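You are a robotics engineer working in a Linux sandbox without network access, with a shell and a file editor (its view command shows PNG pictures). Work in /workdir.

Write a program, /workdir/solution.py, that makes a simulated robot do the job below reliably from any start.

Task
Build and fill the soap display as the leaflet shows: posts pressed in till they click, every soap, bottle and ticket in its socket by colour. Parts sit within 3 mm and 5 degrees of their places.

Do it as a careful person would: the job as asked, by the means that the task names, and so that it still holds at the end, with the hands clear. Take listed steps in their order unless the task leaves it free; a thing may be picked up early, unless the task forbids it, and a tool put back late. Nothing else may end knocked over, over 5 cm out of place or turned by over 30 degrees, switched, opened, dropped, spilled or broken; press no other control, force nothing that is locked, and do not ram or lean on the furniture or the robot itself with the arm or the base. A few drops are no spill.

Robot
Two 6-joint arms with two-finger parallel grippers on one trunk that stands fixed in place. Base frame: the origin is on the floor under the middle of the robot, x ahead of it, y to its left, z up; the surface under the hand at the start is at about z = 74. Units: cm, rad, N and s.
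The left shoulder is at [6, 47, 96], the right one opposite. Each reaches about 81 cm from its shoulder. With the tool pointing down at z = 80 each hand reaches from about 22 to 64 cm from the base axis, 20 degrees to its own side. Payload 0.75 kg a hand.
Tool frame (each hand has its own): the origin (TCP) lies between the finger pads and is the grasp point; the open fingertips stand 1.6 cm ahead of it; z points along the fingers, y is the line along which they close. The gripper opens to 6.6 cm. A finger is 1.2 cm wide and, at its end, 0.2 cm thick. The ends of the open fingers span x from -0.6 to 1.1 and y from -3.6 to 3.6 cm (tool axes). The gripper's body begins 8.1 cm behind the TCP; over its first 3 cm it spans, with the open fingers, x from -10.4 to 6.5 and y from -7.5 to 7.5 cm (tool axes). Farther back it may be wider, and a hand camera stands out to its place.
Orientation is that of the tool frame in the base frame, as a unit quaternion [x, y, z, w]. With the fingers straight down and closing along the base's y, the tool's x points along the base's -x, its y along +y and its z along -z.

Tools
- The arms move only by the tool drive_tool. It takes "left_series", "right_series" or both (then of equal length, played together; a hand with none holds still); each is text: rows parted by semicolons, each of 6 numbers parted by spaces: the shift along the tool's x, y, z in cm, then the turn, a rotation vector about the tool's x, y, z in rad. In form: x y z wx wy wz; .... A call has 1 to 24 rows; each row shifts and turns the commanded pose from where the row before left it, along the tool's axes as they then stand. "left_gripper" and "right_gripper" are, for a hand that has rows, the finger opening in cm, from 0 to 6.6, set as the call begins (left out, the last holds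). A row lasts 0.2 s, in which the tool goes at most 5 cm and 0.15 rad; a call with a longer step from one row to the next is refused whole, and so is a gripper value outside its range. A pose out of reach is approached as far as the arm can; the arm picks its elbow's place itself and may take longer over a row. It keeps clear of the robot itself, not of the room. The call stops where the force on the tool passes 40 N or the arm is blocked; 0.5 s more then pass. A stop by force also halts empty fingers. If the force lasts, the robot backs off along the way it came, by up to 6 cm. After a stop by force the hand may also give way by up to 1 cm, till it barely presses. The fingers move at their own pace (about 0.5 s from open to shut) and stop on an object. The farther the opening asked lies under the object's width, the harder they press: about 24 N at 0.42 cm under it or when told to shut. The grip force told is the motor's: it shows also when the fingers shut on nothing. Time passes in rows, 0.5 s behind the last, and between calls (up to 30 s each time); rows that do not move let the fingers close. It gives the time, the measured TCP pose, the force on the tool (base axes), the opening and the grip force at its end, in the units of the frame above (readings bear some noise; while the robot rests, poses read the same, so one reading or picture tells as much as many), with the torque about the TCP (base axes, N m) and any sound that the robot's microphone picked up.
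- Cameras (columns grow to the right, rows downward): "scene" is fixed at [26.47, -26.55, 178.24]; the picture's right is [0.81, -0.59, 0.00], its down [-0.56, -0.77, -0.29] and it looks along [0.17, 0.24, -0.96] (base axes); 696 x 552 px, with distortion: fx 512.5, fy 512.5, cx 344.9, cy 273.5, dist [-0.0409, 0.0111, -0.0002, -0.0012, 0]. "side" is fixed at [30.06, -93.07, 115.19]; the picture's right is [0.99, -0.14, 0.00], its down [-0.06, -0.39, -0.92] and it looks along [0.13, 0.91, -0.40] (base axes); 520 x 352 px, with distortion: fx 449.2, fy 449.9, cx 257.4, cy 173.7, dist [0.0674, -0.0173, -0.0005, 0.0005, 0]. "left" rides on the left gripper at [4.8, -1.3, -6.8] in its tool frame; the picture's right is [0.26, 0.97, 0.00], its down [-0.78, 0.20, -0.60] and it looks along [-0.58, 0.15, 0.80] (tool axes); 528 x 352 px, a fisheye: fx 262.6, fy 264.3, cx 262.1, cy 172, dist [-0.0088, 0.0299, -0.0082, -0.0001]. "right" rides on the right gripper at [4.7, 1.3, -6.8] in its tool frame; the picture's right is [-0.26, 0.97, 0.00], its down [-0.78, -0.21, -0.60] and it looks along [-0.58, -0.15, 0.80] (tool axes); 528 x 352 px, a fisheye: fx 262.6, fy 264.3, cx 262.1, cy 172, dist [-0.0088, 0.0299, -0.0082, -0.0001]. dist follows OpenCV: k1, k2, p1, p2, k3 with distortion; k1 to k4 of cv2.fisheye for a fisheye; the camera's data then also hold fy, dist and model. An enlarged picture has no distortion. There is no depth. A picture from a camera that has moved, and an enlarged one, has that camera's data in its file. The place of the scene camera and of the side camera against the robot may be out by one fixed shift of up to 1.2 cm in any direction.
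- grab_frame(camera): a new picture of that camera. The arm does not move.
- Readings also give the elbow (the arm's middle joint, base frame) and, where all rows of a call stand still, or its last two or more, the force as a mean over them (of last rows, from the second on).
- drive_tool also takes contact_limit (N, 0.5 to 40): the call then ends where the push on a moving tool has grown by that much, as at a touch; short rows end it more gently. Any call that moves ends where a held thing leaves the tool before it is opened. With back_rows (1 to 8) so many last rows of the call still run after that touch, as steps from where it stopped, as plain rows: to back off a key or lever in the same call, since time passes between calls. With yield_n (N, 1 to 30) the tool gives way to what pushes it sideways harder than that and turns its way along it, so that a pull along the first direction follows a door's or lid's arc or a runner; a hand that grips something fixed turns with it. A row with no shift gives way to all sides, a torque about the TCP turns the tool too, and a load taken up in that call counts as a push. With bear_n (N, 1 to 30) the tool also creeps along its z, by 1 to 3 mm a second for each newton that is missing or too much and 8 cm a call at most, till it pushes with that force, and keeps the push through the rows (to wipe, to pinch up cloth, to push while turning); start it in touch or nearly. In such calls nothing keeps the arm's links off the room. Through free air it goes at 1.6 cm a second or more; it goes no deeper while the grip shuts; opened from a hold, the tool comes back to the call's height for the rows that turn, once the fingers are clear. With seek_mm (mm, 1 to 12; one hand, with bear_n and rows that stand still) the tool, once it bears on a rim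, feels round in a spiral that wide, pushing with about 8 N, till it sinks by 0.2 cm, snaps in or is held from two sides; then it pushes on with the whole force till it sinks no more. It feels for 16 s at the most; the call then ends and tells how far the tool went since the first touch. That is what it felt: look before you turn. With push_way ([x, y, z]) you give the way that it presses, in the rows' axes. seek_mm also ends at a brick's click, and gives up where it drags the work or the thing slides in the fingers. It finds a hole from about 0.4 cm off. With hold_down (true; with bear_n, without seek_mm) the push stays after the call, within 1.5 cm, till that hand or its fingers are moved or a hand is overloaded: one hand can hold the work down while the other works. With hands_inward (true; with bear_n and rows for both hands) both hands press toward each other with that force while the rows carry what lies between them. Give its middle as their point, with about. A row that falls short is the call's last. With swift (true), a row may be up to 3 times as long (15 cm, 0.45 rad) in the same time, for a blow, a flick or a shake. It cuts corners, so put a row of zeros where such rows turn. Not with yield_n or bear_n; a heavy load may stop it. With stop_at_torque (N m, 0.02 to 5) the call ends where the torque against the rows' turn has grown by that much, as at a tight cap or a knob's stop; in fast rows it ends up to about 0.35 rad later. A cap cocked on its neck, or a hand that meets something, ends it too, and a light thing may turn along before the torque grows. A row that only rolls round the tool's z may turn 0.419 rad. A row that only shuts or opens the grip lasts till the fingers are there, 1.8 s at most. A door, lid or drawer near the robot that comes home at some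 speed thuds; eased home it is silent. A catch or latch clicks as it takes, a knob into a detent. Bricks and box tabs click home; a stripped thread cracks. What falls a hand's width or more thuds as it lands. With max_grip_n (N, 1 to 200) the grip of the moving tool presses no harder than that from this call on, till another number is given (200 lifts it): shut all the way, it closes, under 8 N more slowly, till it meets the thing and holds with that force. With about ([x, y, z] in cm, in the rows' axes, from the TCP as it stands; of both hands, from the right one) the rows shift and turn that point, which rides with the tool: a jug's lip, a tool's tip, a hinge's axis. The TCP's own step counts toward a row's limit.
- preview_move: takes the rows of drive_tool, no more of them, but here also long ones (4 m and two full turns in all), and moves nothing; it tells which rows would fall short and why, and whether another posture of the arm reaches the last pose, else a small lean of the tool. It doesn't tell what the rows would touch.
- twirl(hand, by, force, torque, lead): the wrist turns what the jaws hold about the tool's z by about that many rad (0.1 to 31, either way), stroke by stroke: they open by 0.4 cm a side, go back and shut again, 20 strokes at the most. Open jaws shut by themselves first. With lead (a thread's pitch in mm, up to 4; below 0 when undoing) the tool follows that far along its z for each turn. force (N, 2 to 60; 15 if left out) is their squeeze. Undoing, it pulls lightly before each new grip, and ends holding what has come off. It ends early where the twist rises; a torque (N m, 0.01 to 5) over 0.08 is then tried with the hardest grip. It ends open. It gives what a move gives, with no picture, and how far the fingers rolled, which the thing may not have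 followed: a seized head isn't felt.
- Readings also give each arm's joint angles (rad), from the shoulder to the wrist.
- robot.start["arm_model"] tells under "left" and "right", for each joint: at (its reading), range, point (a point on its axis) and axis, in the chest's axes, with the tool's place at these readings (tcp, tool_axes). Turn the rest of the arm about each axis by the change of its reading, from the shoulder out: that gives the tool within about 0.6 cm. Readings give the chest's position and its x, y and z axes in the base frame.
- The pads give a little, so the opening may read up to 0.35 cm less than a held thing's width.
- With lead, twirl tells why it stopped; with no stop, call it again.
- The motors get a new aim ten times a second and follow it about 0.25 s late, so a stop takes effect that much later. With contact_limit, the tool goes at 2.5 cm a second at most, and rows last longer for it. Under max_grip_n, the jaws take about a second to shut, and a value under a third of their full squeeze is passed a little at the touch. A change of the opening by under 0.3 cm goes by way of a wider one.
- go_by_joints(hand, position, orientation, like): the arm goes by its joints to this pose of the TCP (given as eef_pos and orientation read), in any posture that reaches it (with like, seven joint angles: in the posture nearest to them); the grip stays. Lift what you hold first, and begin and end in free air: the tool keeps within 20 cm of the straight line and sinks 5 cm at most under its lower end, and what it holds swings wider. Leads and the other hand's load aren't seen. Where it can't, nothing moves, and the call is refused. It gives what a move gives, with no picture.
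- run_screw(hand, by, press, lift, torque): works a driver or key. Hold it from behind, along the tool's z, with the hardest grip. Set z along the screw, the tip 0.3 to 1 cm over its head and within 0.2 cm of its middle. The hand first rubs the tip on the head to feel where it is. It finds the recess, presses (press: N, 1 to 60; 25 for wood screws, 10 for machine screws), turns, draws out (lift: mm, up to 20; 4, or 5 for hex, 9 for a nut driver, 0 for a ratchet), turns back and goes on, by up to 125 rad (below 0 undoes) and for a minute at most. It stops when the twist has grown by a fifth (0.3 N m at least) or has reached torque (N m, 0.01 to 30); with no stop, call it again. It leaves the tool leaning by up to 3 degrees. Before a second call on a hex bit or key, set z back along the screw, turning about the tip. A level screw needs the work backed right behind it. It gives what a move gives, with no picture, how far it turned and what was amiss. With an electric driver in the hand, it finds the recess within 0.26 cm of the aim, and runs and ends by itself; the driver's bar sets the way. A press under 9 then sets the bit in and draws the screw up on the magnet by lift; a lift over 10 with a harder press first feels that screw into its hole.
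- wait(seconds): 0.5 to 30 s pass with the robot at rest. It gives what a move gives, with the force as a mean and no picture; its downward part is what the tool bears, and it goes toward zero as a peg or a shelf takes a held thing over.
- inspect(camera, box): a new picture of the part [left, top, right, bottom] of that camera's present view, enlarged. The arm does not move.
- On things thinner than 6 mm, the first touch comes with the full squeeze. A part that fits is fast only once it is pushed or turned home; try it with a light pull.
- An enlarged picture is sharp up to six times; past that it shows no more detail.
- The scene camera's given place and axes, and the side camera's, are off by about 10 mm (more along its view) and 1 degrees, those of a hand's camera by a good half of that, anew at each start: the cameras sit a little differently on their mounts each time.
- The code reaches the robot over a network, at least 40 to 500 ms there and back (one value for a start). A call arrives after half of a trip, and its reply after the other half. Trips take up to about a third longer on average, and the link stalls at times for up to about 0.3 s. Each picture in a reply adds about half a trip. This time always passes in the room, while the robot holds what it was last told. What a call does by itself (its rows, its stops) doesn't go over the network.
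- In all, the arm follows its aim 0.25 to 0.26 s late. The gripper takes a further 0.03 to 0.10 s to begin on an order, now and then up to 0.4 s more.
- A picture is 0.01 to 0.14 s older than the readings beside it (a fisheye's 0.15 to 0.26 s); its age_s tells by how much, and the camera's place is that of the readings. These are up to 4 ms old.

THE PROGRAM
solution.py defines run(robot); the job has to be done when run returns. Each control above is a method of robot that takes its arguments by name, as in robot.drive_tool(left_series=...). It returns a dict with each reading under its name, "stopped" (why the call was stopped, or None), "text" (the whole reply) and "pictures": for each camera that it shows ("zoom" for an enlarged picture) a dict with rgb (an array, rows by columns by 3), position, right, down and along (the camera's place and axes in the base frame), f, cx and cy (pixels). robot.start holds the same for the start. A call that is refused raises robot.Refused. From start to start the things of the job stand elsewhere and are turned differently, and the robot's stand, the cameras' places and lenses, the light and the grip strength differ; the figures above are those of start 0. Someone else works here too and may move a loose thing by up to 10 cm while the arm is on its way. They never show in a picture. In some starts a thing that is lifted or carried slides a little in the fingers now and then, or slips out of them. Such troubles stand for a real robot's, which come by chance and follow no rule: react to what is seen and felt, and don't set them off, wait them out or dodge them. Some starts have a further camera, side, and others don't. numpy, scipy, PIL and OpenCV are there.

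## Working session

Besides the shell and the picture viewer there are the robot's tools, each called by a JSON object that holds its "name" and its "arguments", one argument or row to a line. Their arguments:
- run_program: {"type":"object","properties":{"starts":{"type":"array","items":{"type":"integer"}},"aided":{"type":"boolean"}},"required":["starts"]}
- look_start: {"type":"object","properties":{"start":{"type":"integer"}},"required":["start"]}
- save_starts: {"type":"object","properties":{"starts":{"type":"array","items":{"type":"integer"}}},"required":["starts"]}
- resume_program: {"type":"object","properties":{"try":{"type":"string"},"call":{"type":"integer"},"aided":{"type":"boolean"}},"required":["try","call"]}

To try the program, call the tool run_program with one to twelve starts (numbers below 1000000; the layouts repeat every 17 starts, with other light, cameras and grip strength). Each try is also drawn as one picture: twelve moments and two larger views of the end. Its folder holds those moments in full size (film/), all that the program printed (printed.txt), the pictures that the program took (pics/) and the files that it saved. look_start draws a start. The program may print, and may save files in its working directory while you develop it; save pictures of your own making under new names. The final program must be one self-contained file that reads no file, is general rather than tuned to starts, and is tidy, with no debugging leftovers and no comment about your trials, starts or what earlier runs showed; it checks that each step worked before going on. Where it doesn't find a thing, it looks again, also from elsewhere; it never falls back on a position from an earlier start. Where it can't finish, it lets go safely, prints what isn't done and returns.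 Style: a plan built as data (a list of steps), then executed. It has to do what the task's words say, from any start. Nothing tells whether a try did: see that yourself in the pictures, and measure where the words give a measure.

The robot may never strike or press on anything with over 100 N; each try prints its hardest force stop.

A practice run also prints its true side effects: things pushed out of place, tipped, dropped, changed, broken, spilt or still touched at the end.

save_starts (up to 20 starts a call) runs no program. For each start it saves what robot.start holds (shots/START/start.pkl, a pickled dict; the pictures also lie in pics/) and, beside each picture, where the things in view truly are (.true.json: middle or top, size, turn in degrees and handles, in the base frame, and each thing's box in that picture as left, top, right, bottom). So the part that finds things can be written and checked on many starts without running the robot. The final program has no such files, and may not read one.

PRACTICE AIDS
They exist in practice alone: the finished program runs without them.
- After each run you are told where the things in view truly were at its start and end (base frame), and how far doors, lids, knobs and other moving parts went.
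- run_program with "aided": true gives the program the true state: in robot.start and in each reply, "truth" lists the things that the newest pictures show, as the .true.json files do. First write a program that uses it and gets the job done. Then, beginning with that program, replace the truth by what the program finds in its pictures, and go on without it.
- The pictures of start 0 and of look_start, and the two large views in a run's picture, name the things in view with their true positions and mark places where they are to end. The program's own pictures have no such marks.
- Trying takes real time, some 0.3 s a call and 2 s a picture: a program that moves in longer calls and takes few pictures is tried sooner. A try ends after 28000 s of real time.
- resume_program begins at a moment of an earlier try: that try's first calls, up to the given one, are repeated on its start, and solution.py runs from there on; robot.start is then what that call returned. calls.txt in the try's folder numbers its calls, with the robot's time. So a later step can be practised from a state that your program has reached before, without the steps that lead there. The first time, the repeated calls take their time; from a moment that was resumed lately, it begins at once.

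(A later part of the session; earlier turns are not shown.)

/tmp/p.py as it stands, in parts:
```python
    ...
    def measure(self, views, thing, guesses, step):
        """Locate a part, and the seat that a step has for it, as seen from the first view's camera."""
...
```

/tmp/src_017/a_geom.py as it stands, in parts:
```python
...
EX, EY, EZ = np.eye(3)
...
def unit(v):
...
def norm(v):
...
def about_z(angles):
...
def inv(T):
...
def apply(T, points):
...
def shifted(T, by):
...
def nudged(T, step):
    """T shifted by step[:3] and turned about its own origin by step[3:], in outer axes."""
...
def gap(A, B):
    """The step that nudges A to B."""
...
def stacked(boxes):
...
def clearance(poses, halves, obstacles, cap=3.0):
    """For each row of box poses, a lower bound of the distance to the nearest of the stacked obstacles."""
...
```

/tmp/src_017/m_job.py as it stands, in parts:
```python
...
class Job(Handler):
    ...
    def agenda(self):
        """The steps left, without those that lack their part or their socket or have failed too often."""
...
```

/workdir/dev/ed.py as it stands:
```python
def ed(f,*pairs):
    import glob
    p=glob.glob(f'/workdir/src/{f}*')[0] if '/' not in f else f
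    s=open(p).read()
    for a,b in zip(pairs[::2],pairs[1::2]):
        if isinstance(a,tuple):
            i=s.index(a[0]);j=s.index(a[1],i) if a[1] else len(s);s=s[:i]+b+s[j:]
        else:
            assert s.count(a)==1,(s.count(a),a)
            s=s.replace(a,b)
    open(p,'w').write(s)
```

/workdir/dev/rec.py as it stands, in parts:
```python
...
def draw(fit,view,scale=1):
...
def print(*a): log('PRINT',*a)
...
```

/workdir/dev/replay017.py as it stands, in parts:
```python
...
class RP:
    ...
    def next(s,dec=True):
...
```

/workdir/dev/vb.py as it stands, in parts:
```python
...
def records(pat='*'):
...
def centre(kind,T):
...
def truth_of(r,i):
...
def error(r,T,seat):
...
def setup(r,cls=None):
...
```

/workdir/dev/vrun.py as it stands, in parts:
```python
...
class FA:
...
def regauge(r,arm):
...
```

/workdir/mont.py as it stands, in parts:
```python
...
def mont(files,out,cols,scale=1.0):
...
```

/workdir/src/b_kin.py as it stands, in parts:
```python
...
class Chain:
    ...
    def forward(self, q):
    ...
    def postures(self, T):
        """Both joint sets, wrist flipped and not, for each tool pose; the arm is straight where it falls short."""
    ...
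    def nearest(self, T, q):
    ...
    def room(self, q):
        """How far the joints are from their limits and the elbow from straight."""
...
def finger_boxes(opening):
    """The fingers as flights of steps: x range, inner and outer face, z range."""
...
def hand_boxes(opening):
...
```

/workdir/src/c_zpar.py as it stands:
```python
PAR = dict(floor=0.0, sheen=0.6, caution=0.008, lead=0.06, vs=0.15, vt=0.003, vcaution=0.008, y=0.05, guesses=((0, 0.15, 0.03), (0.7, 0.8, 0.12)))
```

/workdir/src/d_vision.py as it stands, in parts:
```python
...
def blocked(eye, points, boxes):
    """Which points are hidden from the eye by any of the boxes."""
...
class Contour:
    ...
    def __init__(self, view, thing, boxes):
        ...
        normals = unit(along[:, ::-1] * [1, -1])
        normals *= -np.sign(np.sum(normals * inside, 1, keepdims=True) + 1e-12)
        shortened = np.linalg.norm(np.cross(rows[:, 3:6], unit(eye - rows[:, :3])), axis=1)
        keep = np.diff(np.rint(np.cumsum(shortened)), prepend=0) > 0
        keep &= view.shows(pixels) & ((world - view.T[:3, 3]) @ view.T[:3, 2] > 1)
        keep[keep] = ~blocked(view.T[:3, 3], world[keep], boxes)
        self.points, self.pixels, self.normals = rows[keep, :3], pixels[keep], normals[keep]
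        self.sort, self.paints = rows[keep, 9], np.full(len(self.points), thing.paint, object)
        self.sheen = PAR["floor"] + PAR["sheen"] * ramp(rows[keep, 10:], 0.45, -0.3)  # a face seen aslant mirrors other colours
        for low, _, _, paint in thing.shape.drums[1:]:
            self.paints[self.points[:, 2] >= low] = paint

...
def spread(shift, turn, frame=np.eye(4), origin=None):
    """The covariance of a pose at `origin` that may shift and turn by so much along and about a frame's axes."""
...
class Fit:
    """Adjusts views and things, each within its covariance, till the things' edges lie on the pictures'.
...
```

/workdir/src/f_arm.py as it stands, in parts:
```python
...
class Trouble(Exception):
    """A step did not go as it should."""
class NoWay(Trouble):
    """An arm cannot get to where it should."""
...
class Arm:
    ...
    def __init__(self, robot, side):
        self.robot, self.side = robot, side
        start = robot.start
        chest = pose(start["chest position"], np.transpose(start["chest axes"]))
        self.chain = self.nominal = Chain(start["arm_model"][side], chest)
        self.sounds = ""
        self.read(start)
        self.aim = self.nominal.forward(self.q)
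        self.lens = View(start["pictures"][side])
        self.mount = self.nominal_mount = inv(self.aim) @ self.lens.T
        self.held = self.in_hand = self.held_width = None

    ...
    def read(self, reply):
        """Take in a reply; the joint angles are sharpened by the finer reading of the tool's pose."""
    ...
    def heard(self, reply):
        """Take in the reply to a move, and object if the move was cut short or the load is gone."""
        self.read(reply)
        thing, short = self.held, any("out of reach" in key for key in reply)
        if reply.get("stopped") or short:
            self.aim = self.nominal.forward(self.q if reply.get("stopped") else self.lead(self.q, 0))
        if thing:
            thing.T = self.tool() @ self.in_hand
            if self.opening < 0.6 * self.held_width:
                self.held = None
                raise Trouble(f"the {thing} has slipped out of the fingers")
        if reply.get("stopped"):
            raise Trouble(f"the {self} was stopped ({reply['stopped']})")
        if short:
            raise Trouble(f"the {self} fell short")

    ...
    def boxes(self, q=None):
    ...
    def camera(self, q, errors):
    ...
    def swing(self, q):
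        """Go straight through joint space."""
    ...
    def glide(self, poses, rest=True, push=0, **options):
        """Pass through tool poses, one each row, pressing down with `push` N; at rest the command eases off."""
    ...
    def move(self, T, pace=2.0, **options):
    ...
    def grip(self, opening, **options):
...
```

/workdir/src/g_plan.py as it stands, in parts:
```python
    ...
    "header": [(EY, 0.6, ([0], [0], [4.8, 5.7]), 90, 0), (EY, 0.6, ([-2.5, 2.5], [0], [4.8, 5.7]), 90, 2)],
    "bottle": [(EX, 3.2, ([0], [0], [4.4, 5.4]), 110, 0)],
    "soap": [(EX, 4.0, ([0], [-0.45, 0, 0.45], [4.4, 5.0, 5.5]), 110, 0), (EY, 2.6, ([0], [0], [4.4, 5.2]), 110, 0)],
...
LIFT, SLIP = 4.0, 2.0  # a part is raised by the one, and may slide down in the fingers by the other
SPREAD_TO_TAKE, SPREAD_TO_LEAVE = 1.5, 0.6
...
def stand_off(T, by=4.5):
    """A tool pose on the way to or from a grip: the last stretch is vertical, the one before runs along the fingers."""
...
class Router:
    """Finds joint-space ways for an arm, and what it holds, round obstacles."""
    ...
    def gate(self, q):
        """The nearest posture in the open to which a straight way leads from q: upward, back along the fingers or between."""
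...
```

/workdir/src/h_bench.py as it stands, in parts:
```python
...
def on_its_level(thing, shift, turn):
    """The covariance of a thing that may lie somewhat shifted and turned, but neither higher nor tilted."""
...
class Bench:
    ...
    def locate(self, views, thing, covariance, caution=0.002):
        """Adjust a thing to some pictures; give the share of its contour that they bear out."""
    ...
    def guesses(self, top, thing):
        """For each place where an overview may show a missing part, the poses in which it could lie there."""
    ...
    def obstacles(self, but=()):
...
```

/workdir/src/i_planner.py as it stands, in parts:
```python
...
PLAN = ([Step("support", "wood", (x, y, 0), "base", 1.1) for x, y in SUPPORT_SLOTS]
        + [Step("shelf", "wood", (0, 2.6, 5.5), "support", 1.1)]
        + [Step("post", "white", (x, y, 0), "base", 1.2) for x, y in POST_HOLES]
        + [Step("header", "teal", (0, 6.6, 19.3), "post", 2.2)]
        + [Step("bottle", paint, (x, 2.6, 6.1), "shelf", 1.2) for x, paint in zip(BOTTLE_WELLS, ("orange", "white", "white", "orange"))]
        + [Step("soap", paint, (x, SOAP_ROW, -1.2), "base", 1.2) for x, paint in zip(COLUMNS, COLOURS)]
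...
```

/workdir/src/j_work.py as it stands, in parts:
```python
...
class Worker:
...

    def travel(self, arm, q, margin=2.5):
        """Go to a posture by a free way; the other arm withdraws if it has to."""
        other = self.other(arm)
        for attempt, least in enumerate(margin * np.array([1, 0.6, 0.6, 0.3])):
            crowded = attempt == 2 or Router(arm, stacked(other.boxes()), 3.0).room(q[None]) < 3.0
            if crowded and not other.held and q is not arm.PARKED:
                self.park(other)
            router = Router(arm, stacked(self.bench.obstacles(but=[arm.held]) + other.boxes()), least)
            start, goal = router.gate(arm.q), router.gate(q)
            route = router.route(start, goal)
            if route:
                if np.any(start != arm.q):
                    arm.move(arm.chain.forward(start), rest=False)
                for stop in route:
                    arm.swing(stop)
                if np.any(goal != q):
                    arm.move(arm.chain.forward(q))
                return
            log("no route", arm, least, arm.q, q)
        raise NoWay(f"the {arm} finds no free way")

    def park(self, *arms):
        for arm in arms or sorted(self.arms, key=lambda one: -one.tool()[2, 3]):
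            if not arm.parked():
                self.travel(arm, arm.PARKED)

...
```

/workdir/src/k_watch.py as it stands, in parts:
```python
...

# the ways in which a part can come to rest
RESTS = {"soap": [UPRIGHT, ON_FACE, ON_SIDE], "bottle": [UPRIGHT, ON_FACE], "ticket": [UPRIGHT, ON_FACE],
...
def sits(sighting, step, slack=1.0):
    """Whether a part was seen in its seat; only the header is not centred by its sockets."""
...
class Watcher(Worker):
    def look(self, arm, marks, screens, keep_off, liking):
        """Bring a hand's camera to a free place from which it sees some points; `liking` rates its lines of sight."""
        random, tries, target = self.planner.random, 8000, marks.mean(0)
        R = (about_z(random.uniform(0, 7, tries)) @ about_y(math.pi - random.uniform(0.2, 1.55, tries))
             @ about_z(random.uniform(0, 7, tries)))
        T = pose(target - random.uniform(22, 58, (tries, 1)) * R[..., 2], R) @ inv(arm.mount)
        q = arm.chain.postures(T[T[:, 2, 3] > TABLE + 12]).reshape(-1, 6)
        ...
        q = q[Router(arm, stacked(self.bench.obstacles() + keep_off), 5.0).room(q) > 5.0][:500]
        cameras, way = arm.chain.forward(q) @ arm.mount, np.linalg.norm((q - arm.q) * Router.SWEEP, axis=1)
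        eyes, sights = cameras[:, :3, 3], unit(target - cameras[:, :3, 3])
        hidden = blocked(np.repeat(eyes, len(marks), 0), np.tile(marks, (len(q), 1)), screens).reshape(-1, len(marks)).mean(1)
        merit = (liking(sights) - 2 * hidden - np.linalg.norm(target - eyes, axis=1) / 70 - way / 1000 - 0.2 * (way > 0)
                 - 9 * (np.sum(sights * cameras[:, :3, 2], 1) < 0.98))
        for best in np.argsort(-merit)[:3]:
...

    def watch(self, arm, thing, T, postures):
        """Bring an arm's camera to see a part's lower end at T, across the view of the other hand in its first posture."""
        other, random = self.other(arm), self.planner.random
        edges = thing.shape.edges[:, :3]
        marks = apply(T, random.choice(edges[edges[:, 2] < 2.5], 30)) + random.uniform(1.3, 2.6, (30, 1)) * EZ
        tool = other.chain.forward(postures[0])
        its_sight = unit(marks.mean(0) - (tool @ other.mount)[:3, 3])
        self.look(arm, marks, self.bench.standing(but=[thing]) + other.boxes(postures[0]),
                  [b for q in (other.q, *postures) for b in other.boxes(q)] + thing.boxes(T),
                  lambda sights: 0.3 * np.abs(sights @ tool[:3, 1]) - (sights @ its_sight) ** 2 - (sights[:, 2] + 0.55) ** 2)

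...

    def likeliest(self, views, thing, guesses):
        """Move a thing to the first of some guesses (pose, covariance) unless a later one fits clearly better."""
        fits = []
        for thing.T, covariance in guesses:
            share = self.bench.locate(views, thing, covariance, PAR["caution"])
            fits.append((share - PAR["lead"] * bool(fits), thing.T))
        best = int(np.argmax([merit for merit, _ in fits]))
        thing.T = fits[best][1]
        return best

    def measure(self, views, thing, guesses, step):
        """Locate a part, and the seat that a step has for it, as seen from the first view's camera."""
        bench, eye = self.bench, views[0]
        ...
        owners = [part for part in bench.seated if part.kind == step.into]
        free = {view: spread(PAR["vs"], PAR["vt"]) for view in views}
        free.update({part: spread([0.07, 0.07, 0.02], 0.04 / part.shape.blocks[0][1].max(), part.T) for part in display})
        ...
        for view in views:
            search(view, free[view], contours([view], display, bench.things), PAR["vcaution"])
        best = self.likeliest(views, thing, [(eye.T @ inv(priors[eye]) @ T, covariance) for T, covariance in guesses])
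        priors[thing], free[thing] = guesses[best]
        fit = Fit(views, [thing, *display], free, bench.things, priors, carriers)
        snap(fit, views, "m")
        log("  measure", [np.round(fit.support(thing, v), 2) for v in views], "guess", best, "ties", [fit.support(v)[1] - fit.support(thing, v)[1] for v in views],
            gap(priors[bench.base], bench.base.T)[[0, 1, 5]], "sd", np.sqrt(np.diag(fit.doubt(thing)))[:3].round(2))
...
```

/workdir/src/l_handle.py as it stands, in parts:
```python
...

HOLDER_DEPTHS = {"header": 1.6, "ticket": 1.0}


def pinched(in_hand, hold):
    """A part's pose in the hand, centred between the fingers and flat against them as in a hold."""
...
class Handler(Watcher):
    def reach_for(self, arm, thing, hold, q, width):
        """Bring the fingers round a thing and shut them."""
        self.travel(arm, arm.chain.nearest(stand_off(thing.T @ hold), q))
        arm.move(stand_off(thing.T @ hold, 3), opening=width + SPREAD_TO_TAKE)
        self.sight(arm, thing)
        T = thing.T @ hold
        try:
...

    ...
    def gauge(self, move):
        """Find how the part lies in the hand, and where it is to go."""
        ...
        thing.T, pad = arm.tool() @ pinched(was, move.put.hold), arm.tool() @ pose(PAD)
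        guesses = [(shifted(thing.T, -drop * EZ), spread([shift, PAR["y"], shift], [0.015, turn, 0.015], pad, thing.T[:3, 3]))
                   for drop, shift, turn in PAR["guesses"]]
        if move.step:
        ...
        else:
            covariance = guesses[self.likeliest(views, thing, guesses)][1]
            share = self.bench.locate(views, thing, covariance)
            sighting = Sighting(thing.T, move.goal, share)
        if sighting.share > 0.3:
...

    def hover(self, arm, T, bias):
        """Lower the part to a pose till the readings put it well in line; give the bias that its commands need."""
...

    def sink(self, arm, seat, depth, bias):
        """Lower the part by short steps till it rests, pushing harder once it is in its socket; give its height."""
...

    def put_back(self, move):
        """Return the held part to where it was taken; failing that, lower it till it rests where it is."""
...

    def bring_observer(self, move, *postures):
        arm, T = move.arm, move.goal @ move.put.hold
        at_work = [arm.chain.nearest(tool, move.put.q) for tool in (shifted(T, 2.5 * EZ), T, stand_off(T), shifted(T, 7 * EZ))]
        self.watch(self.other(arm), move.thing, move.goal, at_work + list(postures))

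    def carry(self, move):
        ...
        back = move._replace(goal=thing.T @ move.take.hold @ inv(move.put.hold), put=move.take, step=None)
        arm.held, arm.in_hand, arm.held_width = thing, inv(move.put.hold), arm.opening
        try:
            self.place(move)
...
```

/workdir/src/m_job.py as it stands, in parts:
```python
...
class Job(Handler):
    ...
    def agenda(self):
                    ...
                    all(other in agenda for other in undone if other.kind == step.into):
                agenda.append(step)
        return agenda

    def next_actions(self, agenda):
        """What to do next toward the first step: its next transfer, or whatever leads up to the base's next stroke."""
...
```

```bash
cd /workdir && cat > /tmp/t.py <<'E'
import sys;sys.argv=['x']
src=open('/workdir/dev/vrun.py').read().split("if __name__")[0];exec(src)
arm=FA();arm.k=0
for r in records('017_start171'):
    if r['n']>780: break
    kind=r['things'][r['thing']][0]
    if r['fn']=='measure' and kind=='post' and r['caller']=='gauge' :
        arm.k+=1
        if getattr(arm,'g',None)==r['grasp'][0] and arm.k>=4: continue
        s=regauge(r,arm);print(r['n'],len(r['views']),(gap(np.eye(4),inv(s.seat)@s.T)-gap(np.eye(4),inv(r['result'][1])@r['result'][0])).round(2),round(s.share,2))
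E
python3 /tmp/t.py; dev/lr 017_start171 297 400 150 | grep -E "===|sink|look|shut"; dev/lr 017_start171 722 780 150 | grep -E "===|sink|look|shut|find|gauge"; ls runs/017_start171/fit | awk '{n=substr($0,1,4)+0; if(n>297&&n<320)printf "%s ",$0}'
```

```text
285 3 [-0.02 -0.01  0.02 -0.   -0.   -0.  ] 0.78
313 3 [-0.16 -0.    0.12  0.   -0.    0.  ] 0.87
323 3 [-0.15 -0.01  0.11  0.   -0.    0.  ] 0.85
332 3 [-0.19 -0.02  0.15  0.   -0.   -0.  ] 0.85
342 3 [-0.11 -0.01  0.1   0.   -0.   -0.  ] 0.88
538 3 [-0.14  0.09  0.05  0.   -0.   -0.  ] 0.82
548 3 [-0.1   0.1   0.04  0.01 -0.   -0.01] 0.85
558 3 [-0.19  0.08  0.05  0.   -0.    0.  ] 0.85
568 3 [-0.22  0.04  0.08  0.   -0.   -0.  ] 0.72
763 3 [ 0.05  0.04  0.35  0.   -0.01  0.01] 0.83
297 === carry white post (8.0 6.6 0 right arm .245 pad [0 -.3 10.5] dir [. 1. -.2]
298 look left arm 227 hidden .0 dist 48.288 [-.3 -.6 -.7]
306 shut [.02 .12 -.07] 1.48 1.6
318 sink -.00 .04 1.16 4| .09 .06 1.07 8| .21 .11 1.06 11| 
327 sink -.02 -.04 1.11 5| .09 .01 1.06 8| .19 .03 1.05 12| 
337 sink .00 .05 1.03 3| .11 .12 .99 8| .17 .19 .99 12| 
346 sink .02 -.00 1.15 3| .07 .09 1.07 7| .18 .08 1.07 11| 
358 sink .03 .10 1.26 4| .02 .13 1.02 6| .03 .14 1.02 7| .09 .15 1.00 10| 
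370 sink -.05 .05 1.22 4| -.02 .06 1.03 7| .04 .05 1.03 9| .13 .04 1.03 11| 
382 sink .04 -.06 1.22 3| .06 -.01 1.04 5| .07 -.01 1.03 6| .10 .02 1.01 10| 
393 sink -.09 .06 1.18 3| -.01 .14 1.02 8| .05 .15 1.03 10| .11 .19 1.02 12| 
733 look left arm 164 hidden .0 dist 53.699 [-.2 -.8 -.6]
734 look right arm 500 hidden .0 dist 25.187 [.5 .5 -.7]
738 find white post [.58 .57 .77 .71 .8 .74] [48.2 -34.2 74.6] [1. -.04 ]
739 look left arm 500 hidden .0 dist 23.139 [.3 -.6 -.7]
741 look right arm 500 hidden .033 dist 26.037 [.5 .6 -.6]
743 find blue ticket [.7 .86 -.03 -.09 .7 .87] [36.7 11.6 76.1] [0 . 1]
745 look left arm 500 hidden .033 dist 30.182 [.3 -.7 -.7]
746 look right arm 500 hidden .0 dist 31.238 [.5 .6 -.6]
749 find purple ticket [.84 .79 -.03 -.09 .83 .78] [48.1 11.6 75.7] [0 . 1]
749 === carry white post (8.0 6.6 0 right arm 2.797 pad [. -.3 10.5] dir [. 1. -.2]
750 look left arm 176 hidden .0 dist 55.742 [-.2 -.6 -.8]
756 shut [-.07 .07 -.06] 1.48 1.6
763 gauge .895 pad [-.04 -.24 10.79] turn [. .01 0] off [.43 .01 2.18 -.01 -.02 0] 1.48
772 sink .01 .04 1.11 3| .01 .07 .90 6| .14 .11 .87 8| .18 .12 .85 12| .17 .16 .82 14| .22 .21 .79 20| -.10 .07 -.21 14| snap
778 === carry teal header (0 6.6 19.3 right arm 2.582 pad [. . 4.8] dir [-.5 . -.9]
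0303_s_0.jpg 0313_m_0.jpg 0313_m_1.jpg 0313_m_2.jpg 
```

```bash
cd /workdir && python3 dev/vrun.py 'dict()' header,bottle 20 -v | cut -c1-120; dev/lr 017_start173 534 660 170 | grep -E "===|sink|gauge" | head -16
```

```text
dict() 58 s
bottle gauge           n= 38 med [0.11 0.08 0.08 0.01 0.  ] p90 [0.17 0.23 0.15 0.01 0.  ] bad 7 share [0.63 0.76]
header gauge           n=127 med [0.08 0.06 0.07 0.01 0.01] p90 [0.18 0.18 0.12 0.02 0.02] bad 16 share [0.78 0.89]
171 843 header gauge [-0.21 -0.03  0.1  -0.   -0.  ] 0.94
171 977 bottle gauge [-0.22 -0.13 -0.14 -0.01  0.  ] 0.79
171 999 bottle gauge [-0.19 -0.21 -0.09  0.    0.  ] 0.71
171 1010 bottle gauge [-0.17 -0.38 -0.22  0.    0.  ] 0.64
171 1032 bottle gauge [-0.22 -0.22 -0.14 -0.01  0.  ] 0.68
171 1043 bottle gauge [-0.16 -0.25 -0.13  0.    0.  ] 0.62
171 1054 bottle gauge [-0.16 -0.31 -0.17  0.    0.  ] 0.66
171 1065 bottle gauge [-0.14 -0.47 -0.15 -0.    0.  ] 0.66
172 406 header gauge [ 0.12  0.23 -0.05  0.    0.02] 0.93
173 712 header gauge [ 0.22  0.15 -0.02 -0.01  0.01] 0.91
173 811 header gauge [ 0.2   0.17 -0.03 -0.01  0.02] 0.78
173 900 header gauge [ 0.18  0.37 -0.06  0.   -0.  ] 0.92
173 910 header gauge [ 0.26  0.39 -0.05 -0.    0.01] 0.86
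173 923 header gauge [ 0.3   0.35 -0.06  0.01  0.  ] 0.79
173 936 header gauge [ 0.35  0.53 -0.15 -0.01 -0.  ] 0.91
173 946 header gauge [ 0.28  0.4  -0.12 -0.01  0.  ] 0.93
173 963 header gauge [ 0.23  0.37 -0.07  0.01 -0.  ] 0.89
173 972 header gauge [ 0.29  0.33 -0.03 -0.01  0.01] 0.85
173 982 header gauge [ 0.3   0.4  -0.11  0.01  0.01] 0.88
173 991 header gauge [ 0.27  0.42 -0.11  0.01  0.  ] 0.89
173 1003 header gauge [ 0.32  0.39 -0.08 -0.02  0.01] 0.88
173 1089 header gauge [-0.18  0.04  1.47 -0.35  0.05] 0.36
173 1125 header gauge [-0.03  0.29 -0.07  0.01  0.  ] 0.65
534 === carry teal header (0 6.6 19.3 right arm .37 pad [. . 4.8] dir [-.6 . -.8]
552 gauge .912 pad [-.02 -.01 5.2] turn [. -.01 .02] off [.26 .48 3.04 -.02 -.01 -.04] .5
557 sink .12 .11 2.11 3| .21 .20 2.02 7| .29 .27 1.99 13| 
561 gauge .843 pad [-.21 .02 5.05] turn [0 -.02 -.01] off [.08 -.26 3.31 .02 -.02 .05] .5
569 sink .06 .05 1.96 4| .14 .02 1.54 2| .10 .04 1.20 4| .05 .02 .65 2| .04 .01 -.01 5| .16 .07 -.05 11| 
572 gauge .733 pad [.11 .02 5.28] turn [-.01 -.03 0] off [-.18 .66 -.18 .01 -.01 -.04] .5
575 gauge .873 pad [-.24 -.02 5.17] turn [.02 . .01] off [.22 .64 3.18 -.01 . -.02] .5
582 sink .12 -.06 1.95 7| .17 -.05 1.92 7| .24 .01 1.85 14| .26 .03 1.84 13| 
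586 gauge .889 pad [-.03 .07 5.03] turn [-.01 .11 ] off [-.95 -.24 3.24 .02 .11 .02] .5
596 sink -.05 .03 1.46 3| -.10 -.02 .68 3| -.09 .02 .19 3| .01 .05 -.02 6| .01 .05 -.02 5| 
599 gauge .718 pad [.07 .01 5.21] turn [-.01 -.02 .01] off [-.02 .56 -.13 0 -.01 -.05] .5
602 gauge .877 pad [-.24 -.06 5.11] turn [.02 .01 0] off [.3 .61 3.11 0 . -.01] .5
610 sink .28 .05 1.94 8| .29 .06 1.94 8| .23 .08 1.62 7| .10 .05 1.40 10| .06 .10 1.30 14| .10 .08 1.21 12| 
614 gauge .877 pad [-.21 .02 4.96] turn [. .12 0] off [-.64 -.19 3.17 .01 .12 .04] .5
620 sink -.05 .15 1.48 4| .02 .13 .45 3| .09 .19 .02 10| .19 .24 .00 13| 
623 gauge .747 pad [.07 -.06 5.12] turn [-.03 -.03 .01] off [-.38 .47 -.1 .01 -.01 -.04] .5
```

```bash
cd /workdir && cat > dev/vshow.py <<'E'
# python3 dev/vshow.py run:n ... -> v/a.png
import sys;A=sys.argv[1:];sys.argv=['x']
exec(open('/workdir/dev/vrun.py').read().split("if __name__")[0])
out=[]
def snap(fit,views,name):
    global LAST;LAST=(fit,views)
def log(*a): print(*[round(float(x),2) if isinstance(x,float) else x for x in a])
_F=Fit.__init__
def F(s,views,*a,**k):
    global IM;_F(s,views,*a,**k);IM=[draw(s,v) for v in views]
Fit.__init__=F
for a in A:
    run,n=a.split(':');arm=FA();arm.k=0
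    r=next(r for r in records('*'+run) if r['n']==int(n) and r['fn']=='measure')
    s=regauge(r,arm);print(error(r,s.T,s.seat))
    for i,im in enumerate(IM): cv2.imwrite(f'/tmp/vs_{n}_{i}.png',im);out.append(f'/tmp/vs_{n}_{i}.png')
os.system('cd /workdir;python3 mont.py v/a.png 3 1 '+' '.join(out))
E
python3 dev/vshow.py 171:1065 173:936
```

```text
  measure [array([ 0.62, 32.  ]), array([ 0.74, 51.  ])] guess 1 ties [203, 100] [ 0.094 -0.132  0.005] sd [0.1  0.11 0.03]
  owners [[0.13, -0.0, 0.01]] [array([  0.89, 164.  ])]
  gauge 0.71 pad [-0.64 -0.36  5.4 ] turn [-0.   -0.17  0.  ] off [ 0.6   1.15  1.16  0.15 -0.12  0.01] 3.04
[-0.13  -0.467 -0.124 -0.001  0.   ]
  measure [array([ 0.84, 21.  ]), array([ 0.95, 72.  ])] guess 1 ties [8, 206] [ 0.187  0.487 -0.   ] sd [0.14 0.11 0.04]
  owners [[-0.0, 0.04, 0.0], [0.06, -0.02, -0.0]] [array([ 0.74, 80.  ]), array([ 0.89, 89.  ])]
  gauge 0.91 pad [-0.5   0.03  5.41] turn [ 0.02 -0.34  0.02] off [-0.07  0.33  3.03 -0.01  0.   -0.01] 0.5
[ 0.376  0.534 -0.167 -0.008  0.001]
```

View /workdir/v/a.png

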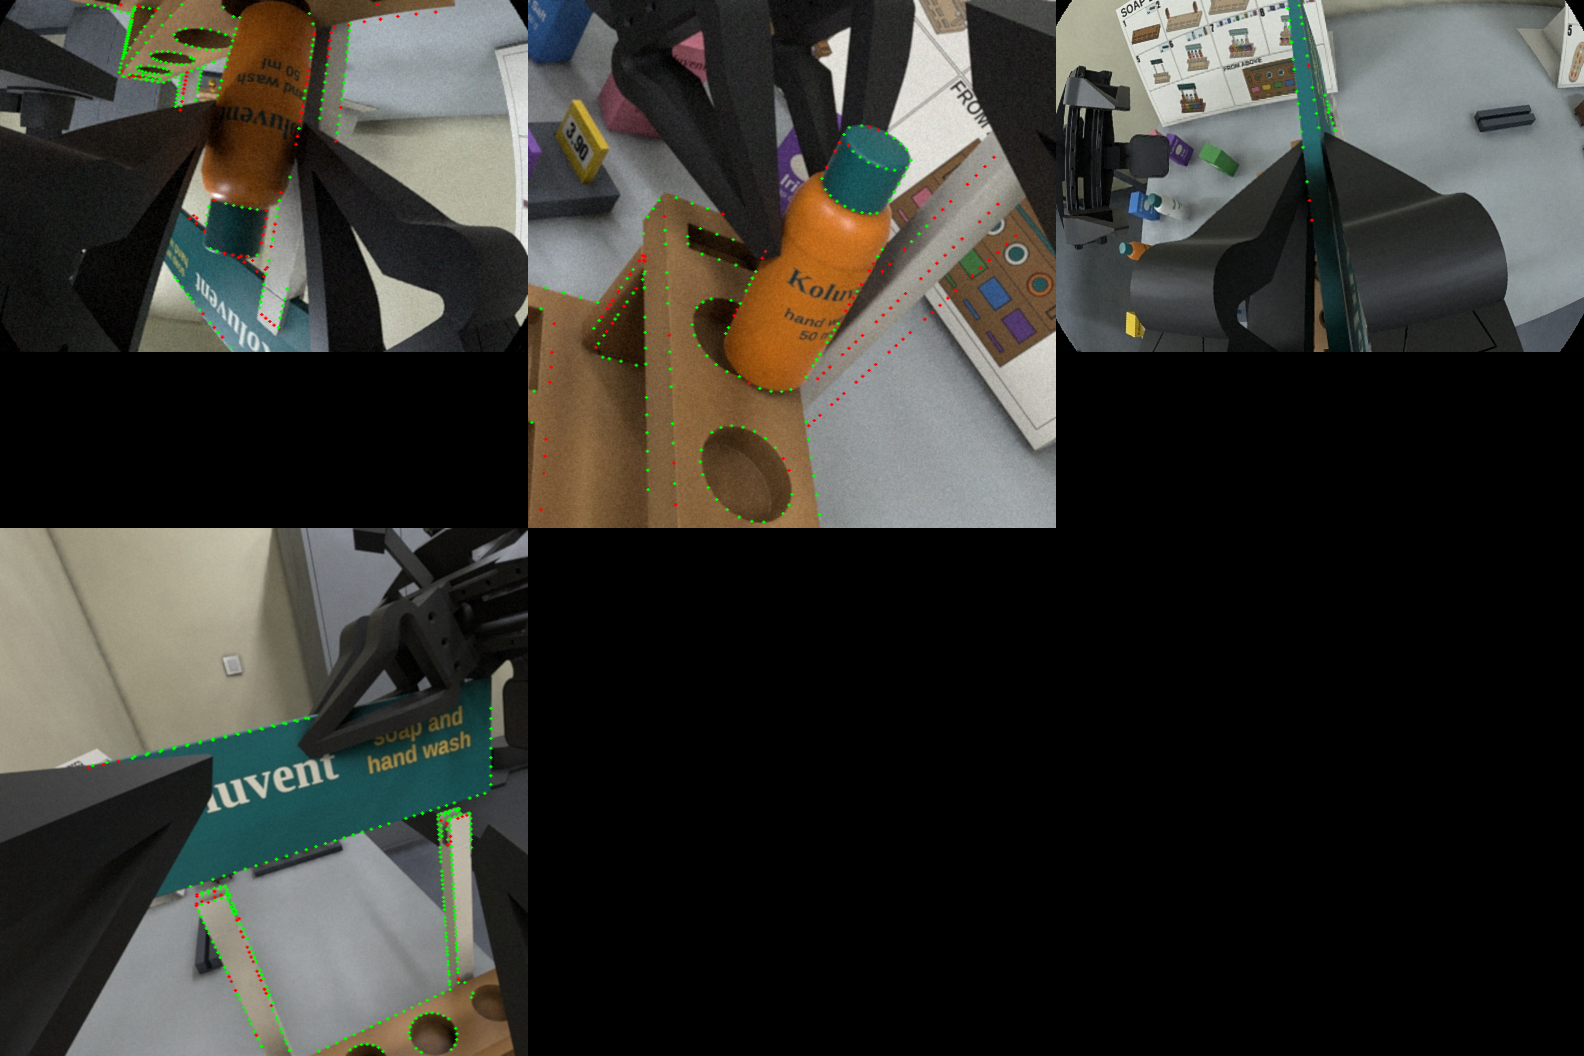

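```bash
cd /workdir && for a in "173 98 101" "173 160 163" "176 599 602" "179 234 238" "179 1624 1627" "179 1841 1844" "186 185 188"; do set -- $a; echo "-- $1"; dev/tr 017_start$1 $2 $3 | cut -c1-150; done; dev/tr 017_start178 1380 1600 "green price" | tail -4; dev/tr 017_start180 1150 1230 "blue price" | tail -4;  dev/tr 017_start179 1835 1860 "yellow soap" | tail -3; dev/tr 017_start173 90 175 "support" | tail -5 | cut -c1-200; dev/tr 017_start186 180 200 "bottle shelf"
```

```text
-- 173
98 drive ('r', 2, [48.67, -43.29, 76.44], [-3.6, -0.3, 4.5], 3.08, '', '')
99 drive ('r', 6, [48.48, -43.3, 80.03], [3.4, -0.1, -2.8], 3.08, '', '')
100 go_by ('r', 1, [42.16, -18.97, 88.46], [-6.0, -1.4, -0.4], 0.0, '', 'stopped (right hand): the held thing left the tool; the comm')
101 drive ('r', 2, [42.32, -19.07, 88.57], [-7.6, -1.7, 0.0], 1.7, '', '')
-- 173
160 drive ('r', 1, [54.14, 4.79, 83.77], [-11.8, -10.2, 6.2], 2.98, '', '')
161 drive ('r', 1, [54.23, 4.78, 83.73], [-11.3, -9.8, 9.3], 2.98, '', '')
162 drive ('r', 1, [54.37, 4.46, 83.21], [-8.9, -6.2, 1.5], 0.0, '', 'stopped in row 1 (right hand): the held thing left the tool;')
163 drive ('r', 2, [54.39, 4.47, 83.24], [-8.6, -6.0, 1.2], 1.7, '', '')
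-- 176
599 drive ('l', 24, [20.7, 19.36, 92.85], [-0.2, -0.3, 1.8], 1.97, '', '')
600 drive ('l', 16, [21.69, 27.52, 89.02], [1.8, -1.1, 0.8], 1.97, '', '')
601 drive ('l', 24, [27.1, 29.25, 85.36], [0.4, -3.0, -5.5], 0.0, 'thud, thud, thud', 'stopped in row 14 (left hand): the held thing left the tool;')
602 drive ('l', 2, [27.12, 29.29, 85.44], [2.3, -3.7, -6.0], 1.69, '', '')
-- 179
234 drive ('r', 3, [41.8, -18.63, 76.11], [-2.4, -0.4, 0.7], 3.1, '', '')
235 drive ('r', 2, [41.83, -18.61, 76.11], [-3.6, -2.3, 1.3], 1.5, '', '')
236 drive ('r', 6, [41.67, -18.83, 79.65], [0.5, 1.8, -2.5], 1.5, '', '')
237 go_by ('r', 1, [38.19, -21.67, 86.49], [7.2, 6.9, -2.5], 0.0, '', '')
238 drive ('r', 2, [38.14, -21.68, 86.53], [6.8, 4.8, -2.3], 1.7, '', '')
-- 179
1624 drive ('r', 3, [43.09, -18.72, 76.1], [-3.4, -3.4, 0.2], 3.1, '', '')
1625 drive ('r', 2, [43.12, -18.67, 76.1], [1.6, 2.1, 0.5], 1.5, '', '')
1626 drive ('r', 6, [43.1, -18.83, 79.86], [0.2, -0.5, -2.6], 0.0, '', '')
1627 drive ('r', 2, [43.08, -18.8, 79.87], [-1.4, -2.0, -1.1], 1.7, '', '')
-- 179
1841 drive ('l', 10, [30.97, 45.2, 79.36], [2.8, 1.3, 0.4], 5.49, '', '')
1842 drive ('l', 2, [30.94, 45.19, 79.37], [2.2, -0.1, 0.0], 3.91, '', '')
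1843 drive ('l', 6, [30.96, 45.16, 83.38], [-1.7, -1.7, -0.4], 0.0, '', 'stopped in row 6 (left hand): the held thing left the tool; ')
1844 drive ('l', 2, [30.96, 45.16, 83.37], [0.3, -0.1, -0.6], 1.7, '', '')
-- 186
185 drive ('r', 2, [29.43, -6.59, 75.85], [1.2, 0.5, -0.5], 5.17, '', '')
186 drive ('r', 6, [29.27, -6.76, 79.39], [4.9, 5.9, -3.6], 5.17, '', '')
187 go_by ('r', 1, [44.81, -13.21, 94.53], [-2.7, -2.6, -1.0], 0.0, '', 'stopped (right hand): the held thing left the tool; the comm')
188 drive ('r', 2, [44.84, -13.16, 94.54], [1.6, 0.0, 0.8], 1.71, '', '')
1422 ('green price ticket', 40.8, 18.7, 77.1, -90.0, 4)
1426 ('green price ticket', 40.9, 18.7, 77.1, -90.0, 4)
1429 ('green price ticket', 40.9, 18.6, 77.1, -90.0, 4)
1431 ('green price ticket', 38.8, 18.1, 75.6, -86.0, 90)
1186 ('blue price ticket', 33.1, 17.5, 77.1, -90.0, 3)
1188 ('blue price ticket', 33.2, 17.4, 77.1, -90.0, 3)
1189 ('blue price ticket', 33.1, 17.4, 77.1, -90.0, 2)
1190 ('blue price ticket', 27.2, 16.8, 74.2, -84.0, 90)
1835 ('yellow soap box', 29.7, 43.5, 77.3, -19.0, 0)
1842 ('yellow soap box', 29.8, 43.5, 77.3, -19.0, 0)
1843 ('yellow soap box', 30.0, 44.9, 77.3, -20.0, 0)
159 ('shelf support', 55.2, 6.4, 79.6, 80.0, 3)
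160 ('shelf support', 55.2, 6.4, 79.0, 80.0, 3)
161 ('shelf support', 55.3, 6.4, 79.0, 80.0, 3)
162 ('shelf support', 55.3, 6.3, 79.0, 79.0, 2)
164 ('shelf support', 55.3, 6.2, 78.9, 79.0, 0)
180 ('bottle shelf', 28.8, -5.3, 74.9, -84.0, 0)
186 ('bottle shelf', 28.8, -5.5, 78.4, -84.0, 0)
187 ('bottle shelf', 37.1, -7.1, 77.1, -89.0, 0)
```

```bash
cd /workdir && cat > /tmp/x.py <<'E'
exec(open('/workdir/dev/ed.py').read())
import os
os.remove('/workdir/src/c_zpar.py')
ed('d_','PAR["floor"] + PAR["sheen"] * ramp','0.6 * ramp')
ed('f_','self.held = self.in_hand = self.held_width = None','self.held = self.in_hand = None','self.opening < 0.6 * self.held_width','self.opening < 0.25')
ed('g_','([0], [0], [4.4, 5.4]), 110, 0)]','([0], [0], [3.6, 4.4, 5.2]), 110, 0)]')
ed('j_',('    def travel(','    def park('),'''    def router(self, arm, margin):
        return Router(arm, stacked(self.bench.obstacles(but=[arm.held]) + self.other(arm).boxes()), margin)

    def travel(self, arm, q, margin=2.5, opening=None):
        """Go to a posture: straight out into the open, round what is in the way, and straight in."""
        other, start = self.other(arm), self.router(arm, 2.5).gate(arm.q)
        if np.any(start != arm.q):
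            arm.move(arm.chain.forward(start), rest=False)
        if opening and abs(min(opening, 6.6) - arm.opening) > 0.1:
            arm.grip(opening)
        for attempt, least in enumerate(margin * np.array([1, 0.6, 0.6, 0.3])):
            crowded = attempt == 2 or Router(arm, stacked(other.boxes()), 3.0).room(q[None]) < 3.0
            if crowded and not other.held and q is not arm.PARKED:
                self.park(other)
            goal = self.router(arm, margin).gate(q)
            route = self.router(arm, least).route(arm.q, goal)
            if route:
                for stop in route:
                    arm.swing(stop)
                if np.any(goal != q):
                    arm.move(arm.chain.forward(q))
                return
            log("no route", arm, least, arm.q, q)
        raise NoWay(f"the {arm} finds no free way")

''')
ed('k_','''        cameras, way = arm.chain.forward(q) @ arm.mount, np.linalg.norm((q - arm.q) * Router.SWEEP, axis=1)
        eyes, sights = cameras[:, :3, 3], unit(target - cameras[:, :3, 3])
        hidden = blocked(np.repeat(eyes, len(marks), 0), np.tile(marks, (len(q), 1)), screens).reshape(-1, len(marks)).mean(1)
''','''        tools, way = arm.chain.forward(q), np.linalg.norm((q - arm.q) * Router.SWEEP, axis=1)
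        cameras, from_hand = tools @ arm.mount, (marks - tools[:, None, :3, 3]) @ tools[:, :3, :3]
        eyes, sights = cameras[:, :3, 3], unit(target - cameras[:, :3, 3])
        hidden = (blocked(np.repeat(eyes, len(marks), 0), np.tile(marks, (len(q), 1)), screens)
                  | blocked(arm.mount[:3, 3], from_hand.reshape(-1, 3), finger_boxes(6.6))).reshape(-1, len(marks)).mean(1)
''','''    def watch(self, arm, thing, T, postures):''','''    def watch(self, arm, thing, T, postures, afresh=False):''',
'''        edges = thing.shape.edges[:, :3]
        marks = apply(T, random.choice(edges[edges[:, 2] < 2.5], 30)) + random.uniform(1.3, 2.6, (30, 1)) * EZ
        tool = other.chain.forward(postures[0])
        its_sight = unit(marks.mean(0) - (tool @ other.mount)[:3, 3])
''','''        foot = np.clip(random.normal(0, 1.5, (30, 3)), -1, 1) * thing.shape.blocks[0][1] * (1, 1, 0)
        marks, tool = apply(T, foot) + random.uniform(1.3, 3.5, (30, 1)) * EZ, other.chain.forward(postures[0])
        its_sight, own_sight = (unit(marks.mean(0) - camera[:3, 3]) for camera in (tool @ other.mount, arm.tool() @ arm.mount))

        def liking(sights):
            stale = afresh * (sights @ own_sight > 0.9)
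            return 0.3 * np.abs(sights @ tool[:3, 1]) - (sights @ its_sight) ** 2 - (sights[:, 2] + 0.55) ** 2 - stale

''','''[b for q in (other.q, *postures) for b in other.boxes(q)] + thing.boxes(T),
                  lambda sights: 0.3 * np.abs(sights @ tool[:3, 1]) - (sights @ its_sight) ** 2 - (sights[:, 2] + 0.55) ** 2)''',
'''[b for q in (other.q, *postures) for b in other.boxes(q)] + thing.boxes(T), liking)''',
('    def likeliest(','    def measure('),'''    def likeliest(self, views, thing, guesses):
        """Move a thing to the first of some guesses (pose, covariance) unless a later one fits clearly better."""
        merits, poses = [], []
        for thing.T, covariance in guesses:
            merits.append(self.bench.locate(views, thing, covariance, CAUTION) - 0.06 * bool(merits))
            poses.append(thing.T)
            if len(merits) > 1 and max(merits) > 0.75:
                break
        thing.T = poses[np.argmax(merits)]
        return guesses[np.argmax(merits)]

''','spread(PAR["vs"], PAR["vt"])','spread(0.15, 0.003)','PAR["vcaution"]','CAUTION',
'''        best = self.likeliest(views, thing, [(eye.T @ inv(priors[eye]) @ T, covariance) for T, covariance in guesses])
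        priors[thing], free[thing] = guesses[best]
''','''        moved = eye.T @ inv(priors[eye])
        guess, free[thing] = self.likeliest(views, thing, [(moved @ T, covariance) for T, covariance in guesses])
        priors[thing] = inv(moved) @ guess
''',' "guess", best,','',
'''# the ways in which a part''','''CAUTION = 0.008  # how much a close look trusts what is expected over a better fit farther off

# the ways in which a part''')
ed('l_','''HOLDER_DEPTHS = {"header": 1.6, "ticket": 1.0}
''','''HOLDER_DEPTHS = {"header": 1.6, "ticket": 1.0}
# how a part may have moved in the fingers: by how much it sank, and the spread of its shift and of its turn
SLIPS = ((0, 0.15, 0.03), (0.7, 0.8, 0.12), (1.6, 0.8, 0.3), (3.2, 0.8, 0.12))
''','''        self.travel(arm, arm.chain.nearest(stand_off(thing.T @ hold), q))
        arm.move(stand_off(thing.T @ hold, 3), opening=width + SPREAD_TO_TAKE)
''','''        self.travel(arm, arm.chain.nearest(stand_off(thing.T @ hold), q), opening=width + SPREAD_TO_TAKE)
''','PAR["y"]','0.05','PAR["guesses"]','SLIPS',
'''            covariance = guesses[self.likeliest(views, thing, guesses)][1]
            share = self.bench.locate(views, thing, covariance)
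''','''            share = self.bench.locate(views, thing, self.likeliest(views, thing, guesses)[1])
''',
('    def sink(','    def put_back('),'''    def sink(self, arm, seat, rim, bias):
        """Lower the part by short steps till it rests, pushing harder once it is below the rim; give its height."""
        push, off, trace, kind = 0, gap(seat, arm.held.T), [], arm.held.kind
        for _ in range(int(off[2] / 0.2) + 12):
            aim, before = np.r_[0.5 * off[:2], off[2] - 0.45, 0, 0, 0], off[2]
            if kind == "header":  # nothing guides it along its length
                aim[:3] -= seat[:3, 0] * (seat[:3, 0] @ off[:3])
            arm.glide([nudged(seat, aim + bias) @ inv(arm.in_hand)], rest=False, push=push)
            off = gap(seat, arm.held.T)
            trace.append("%.2f %.2f %.2f %.0f|" % (*off[:3], arm.force[2]))
            inside = off[2] < rim - 0.25
            limit = 16 if inside and rim > 1 and kind == "post" else 0 if off[2] < 0.25 else 8 if inside else 4
            push += 4 * (before - off[2] < 0.12)
            if push > limit or off[2] < -1.2 or "snap" in arm.sounds:
                break
        log("   sink", *trace, arm.sounds)
        arm.glide([arm.tool()], rest=False)
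        return off[2]

    def place(self, move):
        """Carry the held part over its goal and lower it, trying round about till it is felt and seen to be home."""
        arm, thing, step = move.arm, move.thing, move.step
        depth, bias, misses = step.depth if step else HOLDER_DEPTHS.get(thing.kind, 0), np.zeros(6), 0
        arm.move(shifted(arm.tool(), LIFT * EZ), 1.0, rest=False)
        self.travel(arm, arm.chain.nearest(shifted(move.goal, (depth + 2.4) * EZ) @ inv(arm.in_hand), move.put.q))
        for attempt in range(20 if depth else 4):
            if step and attempt % 4 == 0:
                self.bring_observer(move, afresh=attempt > 0)
            seat = self.gauge(move).seat
            local, halves = stacked(hand_boxes(arm.opening))
            if step and clearance(seat @ inv(arm.in_hand) @ local, halves, stacked(self.bench.obstacles(but=[thing]))) < -0.4:
                raise Trouble(f"the {thing} has shifted too far in the fingers")
            astray = 0.08 * math.sqrt(misses) * (attempt % 4 > 0 and misses > 1)
            aim = shifted(seat, astray * about_z(2.4 * attempt)[:, 0])
            bias = self.hover(arm, shifted(aim, (depth + 0.3) * EZ), bias) if depth else bias
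            height = self.sink(arm, aim, depth + 0.07 * min(misses, 3), bias)
            if "snap" in arm.sounds or height < 0.6 and not step:
                return
            misses += 1
            if height < 0.4 and thing.kind != "post":
                sighting, misses = self.gauge(move), 0
                if sighting.share > 0.3 and sits(sighting, step):
                    return
            arm.move(shifted(arm.tool(), max(depth + 1.4 - height, 1.0) * EZ), 1.0, rest=False)
        raise Trouble(f"the {thing} does not go home")

''','def bring_observer(self, move, *postures):','def bring_observer(self, move, *postures, afresh=False):','at_work + list(postures))','at_work + list(postures), afresh)',
'''        arm.held, arm.in_hand, arm.held_width = thing, inv(move.put.hold), arm.opening
''','''        arm.held, arm.in_hand = thing, pinched(inv(arm.tool()) @ back.goal, move.put.hold)
''')
ed('m_','''                agenda.append(step)
        return agenda
''','''                agenda.append(step)
        kinds = [step.kind for step in PLAN]
        return sorted(agenda, key=lambda step: (kinds.index(step.kind), self.setbacks[step] // 2))
''')
E
python3 /tmp/x.py; grep -n "PAR\b\|PAR\[" src/*.py
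cat > /tmp/t.py <<'E'
import sys;sys.argv=['x']
exec(open('/workdir/dev/vrun.py').read().split("if __name__")[0])
def one(run):
    rows=[]
    for r in records(run):
        if r['caller']!='sight': continue
        w,views,thing,_=setup(r);t=truth_of(r,r['thing']);T0=thing.T
        s=w.bench.locate(views,thing,on_its_level(thing,.4,.08),C)
        f=lambda T:None if not t else np.r_[(centre(thing.kind,T)-t['centre'])[:2],0,0]
        rows.append((thing.kind,f(thing.T),s,run[-3:],r['n'],f(T0),gap(T0,thing.T),r['result'][2]))
    return rows
for C in (.002,.008):
    with Pool(2) as p: rows=sum(p.map(one,[os.path.basename(f)[:-4] for f in sorted(glob.glob('/workdir/bench/*.pkl')) if '184' not in f],1),[])
    for k in sorted({r[0] for r in rows}):
        R=[r for r in rows if r[0]==k];print(k,len(R),'moved',np.percentile([norm(r[6][:2]) for r in R],[50,90,100]).round(2),'share',np.sort([r[2] for r in R])[:6].round(2))
    for r in rows:
        if norm(r[6][:2])>.5 or r[2]<.55: print('  ',r[3],r[4],r[0],r[6][[0,1,5]].round(2),round(r[2],2),round(r[7],2),r[1] is not None and (r[5][:2].round(2),r[1][:2].round(2)))
E
python3 /tmp/t.py
```

```text
base 37 moved [0.1  0.24 0.3 ] share [0.81 0.87 0.89 0.89 0.9  0.91]
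bottle 51 moved [0.11 0.24 0.58] share [0.52 0.57 0.61 0.63 0.63 0.64]
header 14 moved [0.09 0.15 0.4 ] share [0.63 0.65 0.7  0.74 0.81 0.81]
post 50 moved [0.14 0.3  1.43] share [0.12 0.69 0.76 0.79 0.88 0.89]
shelf 12 moved [0.11 0.22 0.34] share [0.99 0.99 0.99 0.99 0.99 0.99]
soap 75 moved [0.1  0.21 0.52] share [0.81 0.81 0.87 0.87 0.89 0.9 ]
support 40 moved [0.11 0.18 0.27] share [0.   0.58 0.65 0.83 0.84 0.87]
ticket 63 moved [0.07 0.13 0.17] share [0.64 0.74 0.75 0.77 0.79 0.8 ]
   171 1603 soap [-0.21 -0.48 -0.04] 0.98 0.99 (array([-0.98, -0.65]), array([-1.2 , -1.12]))
   172 300 post [-0.27 -0.45 -0.01] 0.99 0.99 False
   173 1284 bottle [-0.57 -0.09  0.  ] 0.75 0.58 False
   178 165 support [0. 0. 0.] 0.0 0.0 False
   178 731 bottle [ 0.12  0.05 -0.  ] 0.52 0.49 False
   179 1266 post [0.73 1.24 0.18] 0.12 0.11 False
base 37 moved [0.1  0.24 0.3 ] share [0.81 0.87 0.89 0.89 0.9  0.92]
bottle 51 moved [0.11 0.24 0.58] share [0.52 0.57 0.61 0.62 0.64 0.65]
header 14 moved [0.07 0.16 0.94] share [0.63 0.65 0.72 0.79 0.81 0.81]
post 50 moved [0.14 0.3  0.83] share [0.42 0.69 0.77 0.79 0.88 0.89]
shelf 12 moved [0.11 0.22 0.34] share [0.99 0.99 0.99 0.99 0.99 0.99]
soap 75 moved [0.11 0.21 0.52] share [0.81 0.81 0.87 0.87 0.89 0.9 ]
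support 40 moved [0.11 0.18 0.27] share [0.   0.55 0.61 0.83 0.86 0.87]
ticket 63 moved [0.07 0.13 0.17] share [0.64 0.74 0.75 0.77 0.79 0.8 ]
   171 1603 soap [-0.21 -0.48 -0.04] 0.98 0.99 (array([-0.98, -0.65]), array([-1.2 , -1.12]))
   172 300 post [-0.27 -0.45 -0.01] 0.99 0.99 False
   173 220 support [-0.1  -0.07  0.03] 0.55 0.7 (array([ 0.2 , -1.82]), array([ 0.1 , -1.89]))
   173 1081 header [ 0.02 -0.94  0.  ] 0.79 0.4 (array([ 0.01, -2.64]), array([ 0.03, -3.58]))
   173 1284 bottle [-0.57 -0.09  0.  ] 0.75 0.58 False
   178 165 support [0. 0. 0.] 0.0 0.0 False
   178 731 bottle [ 0.12  0.05 -0.  ] 0.52 0.49 False
   179 1266 post [ 0.42  0.72 -0.  ] 0.42 0.11 False
```

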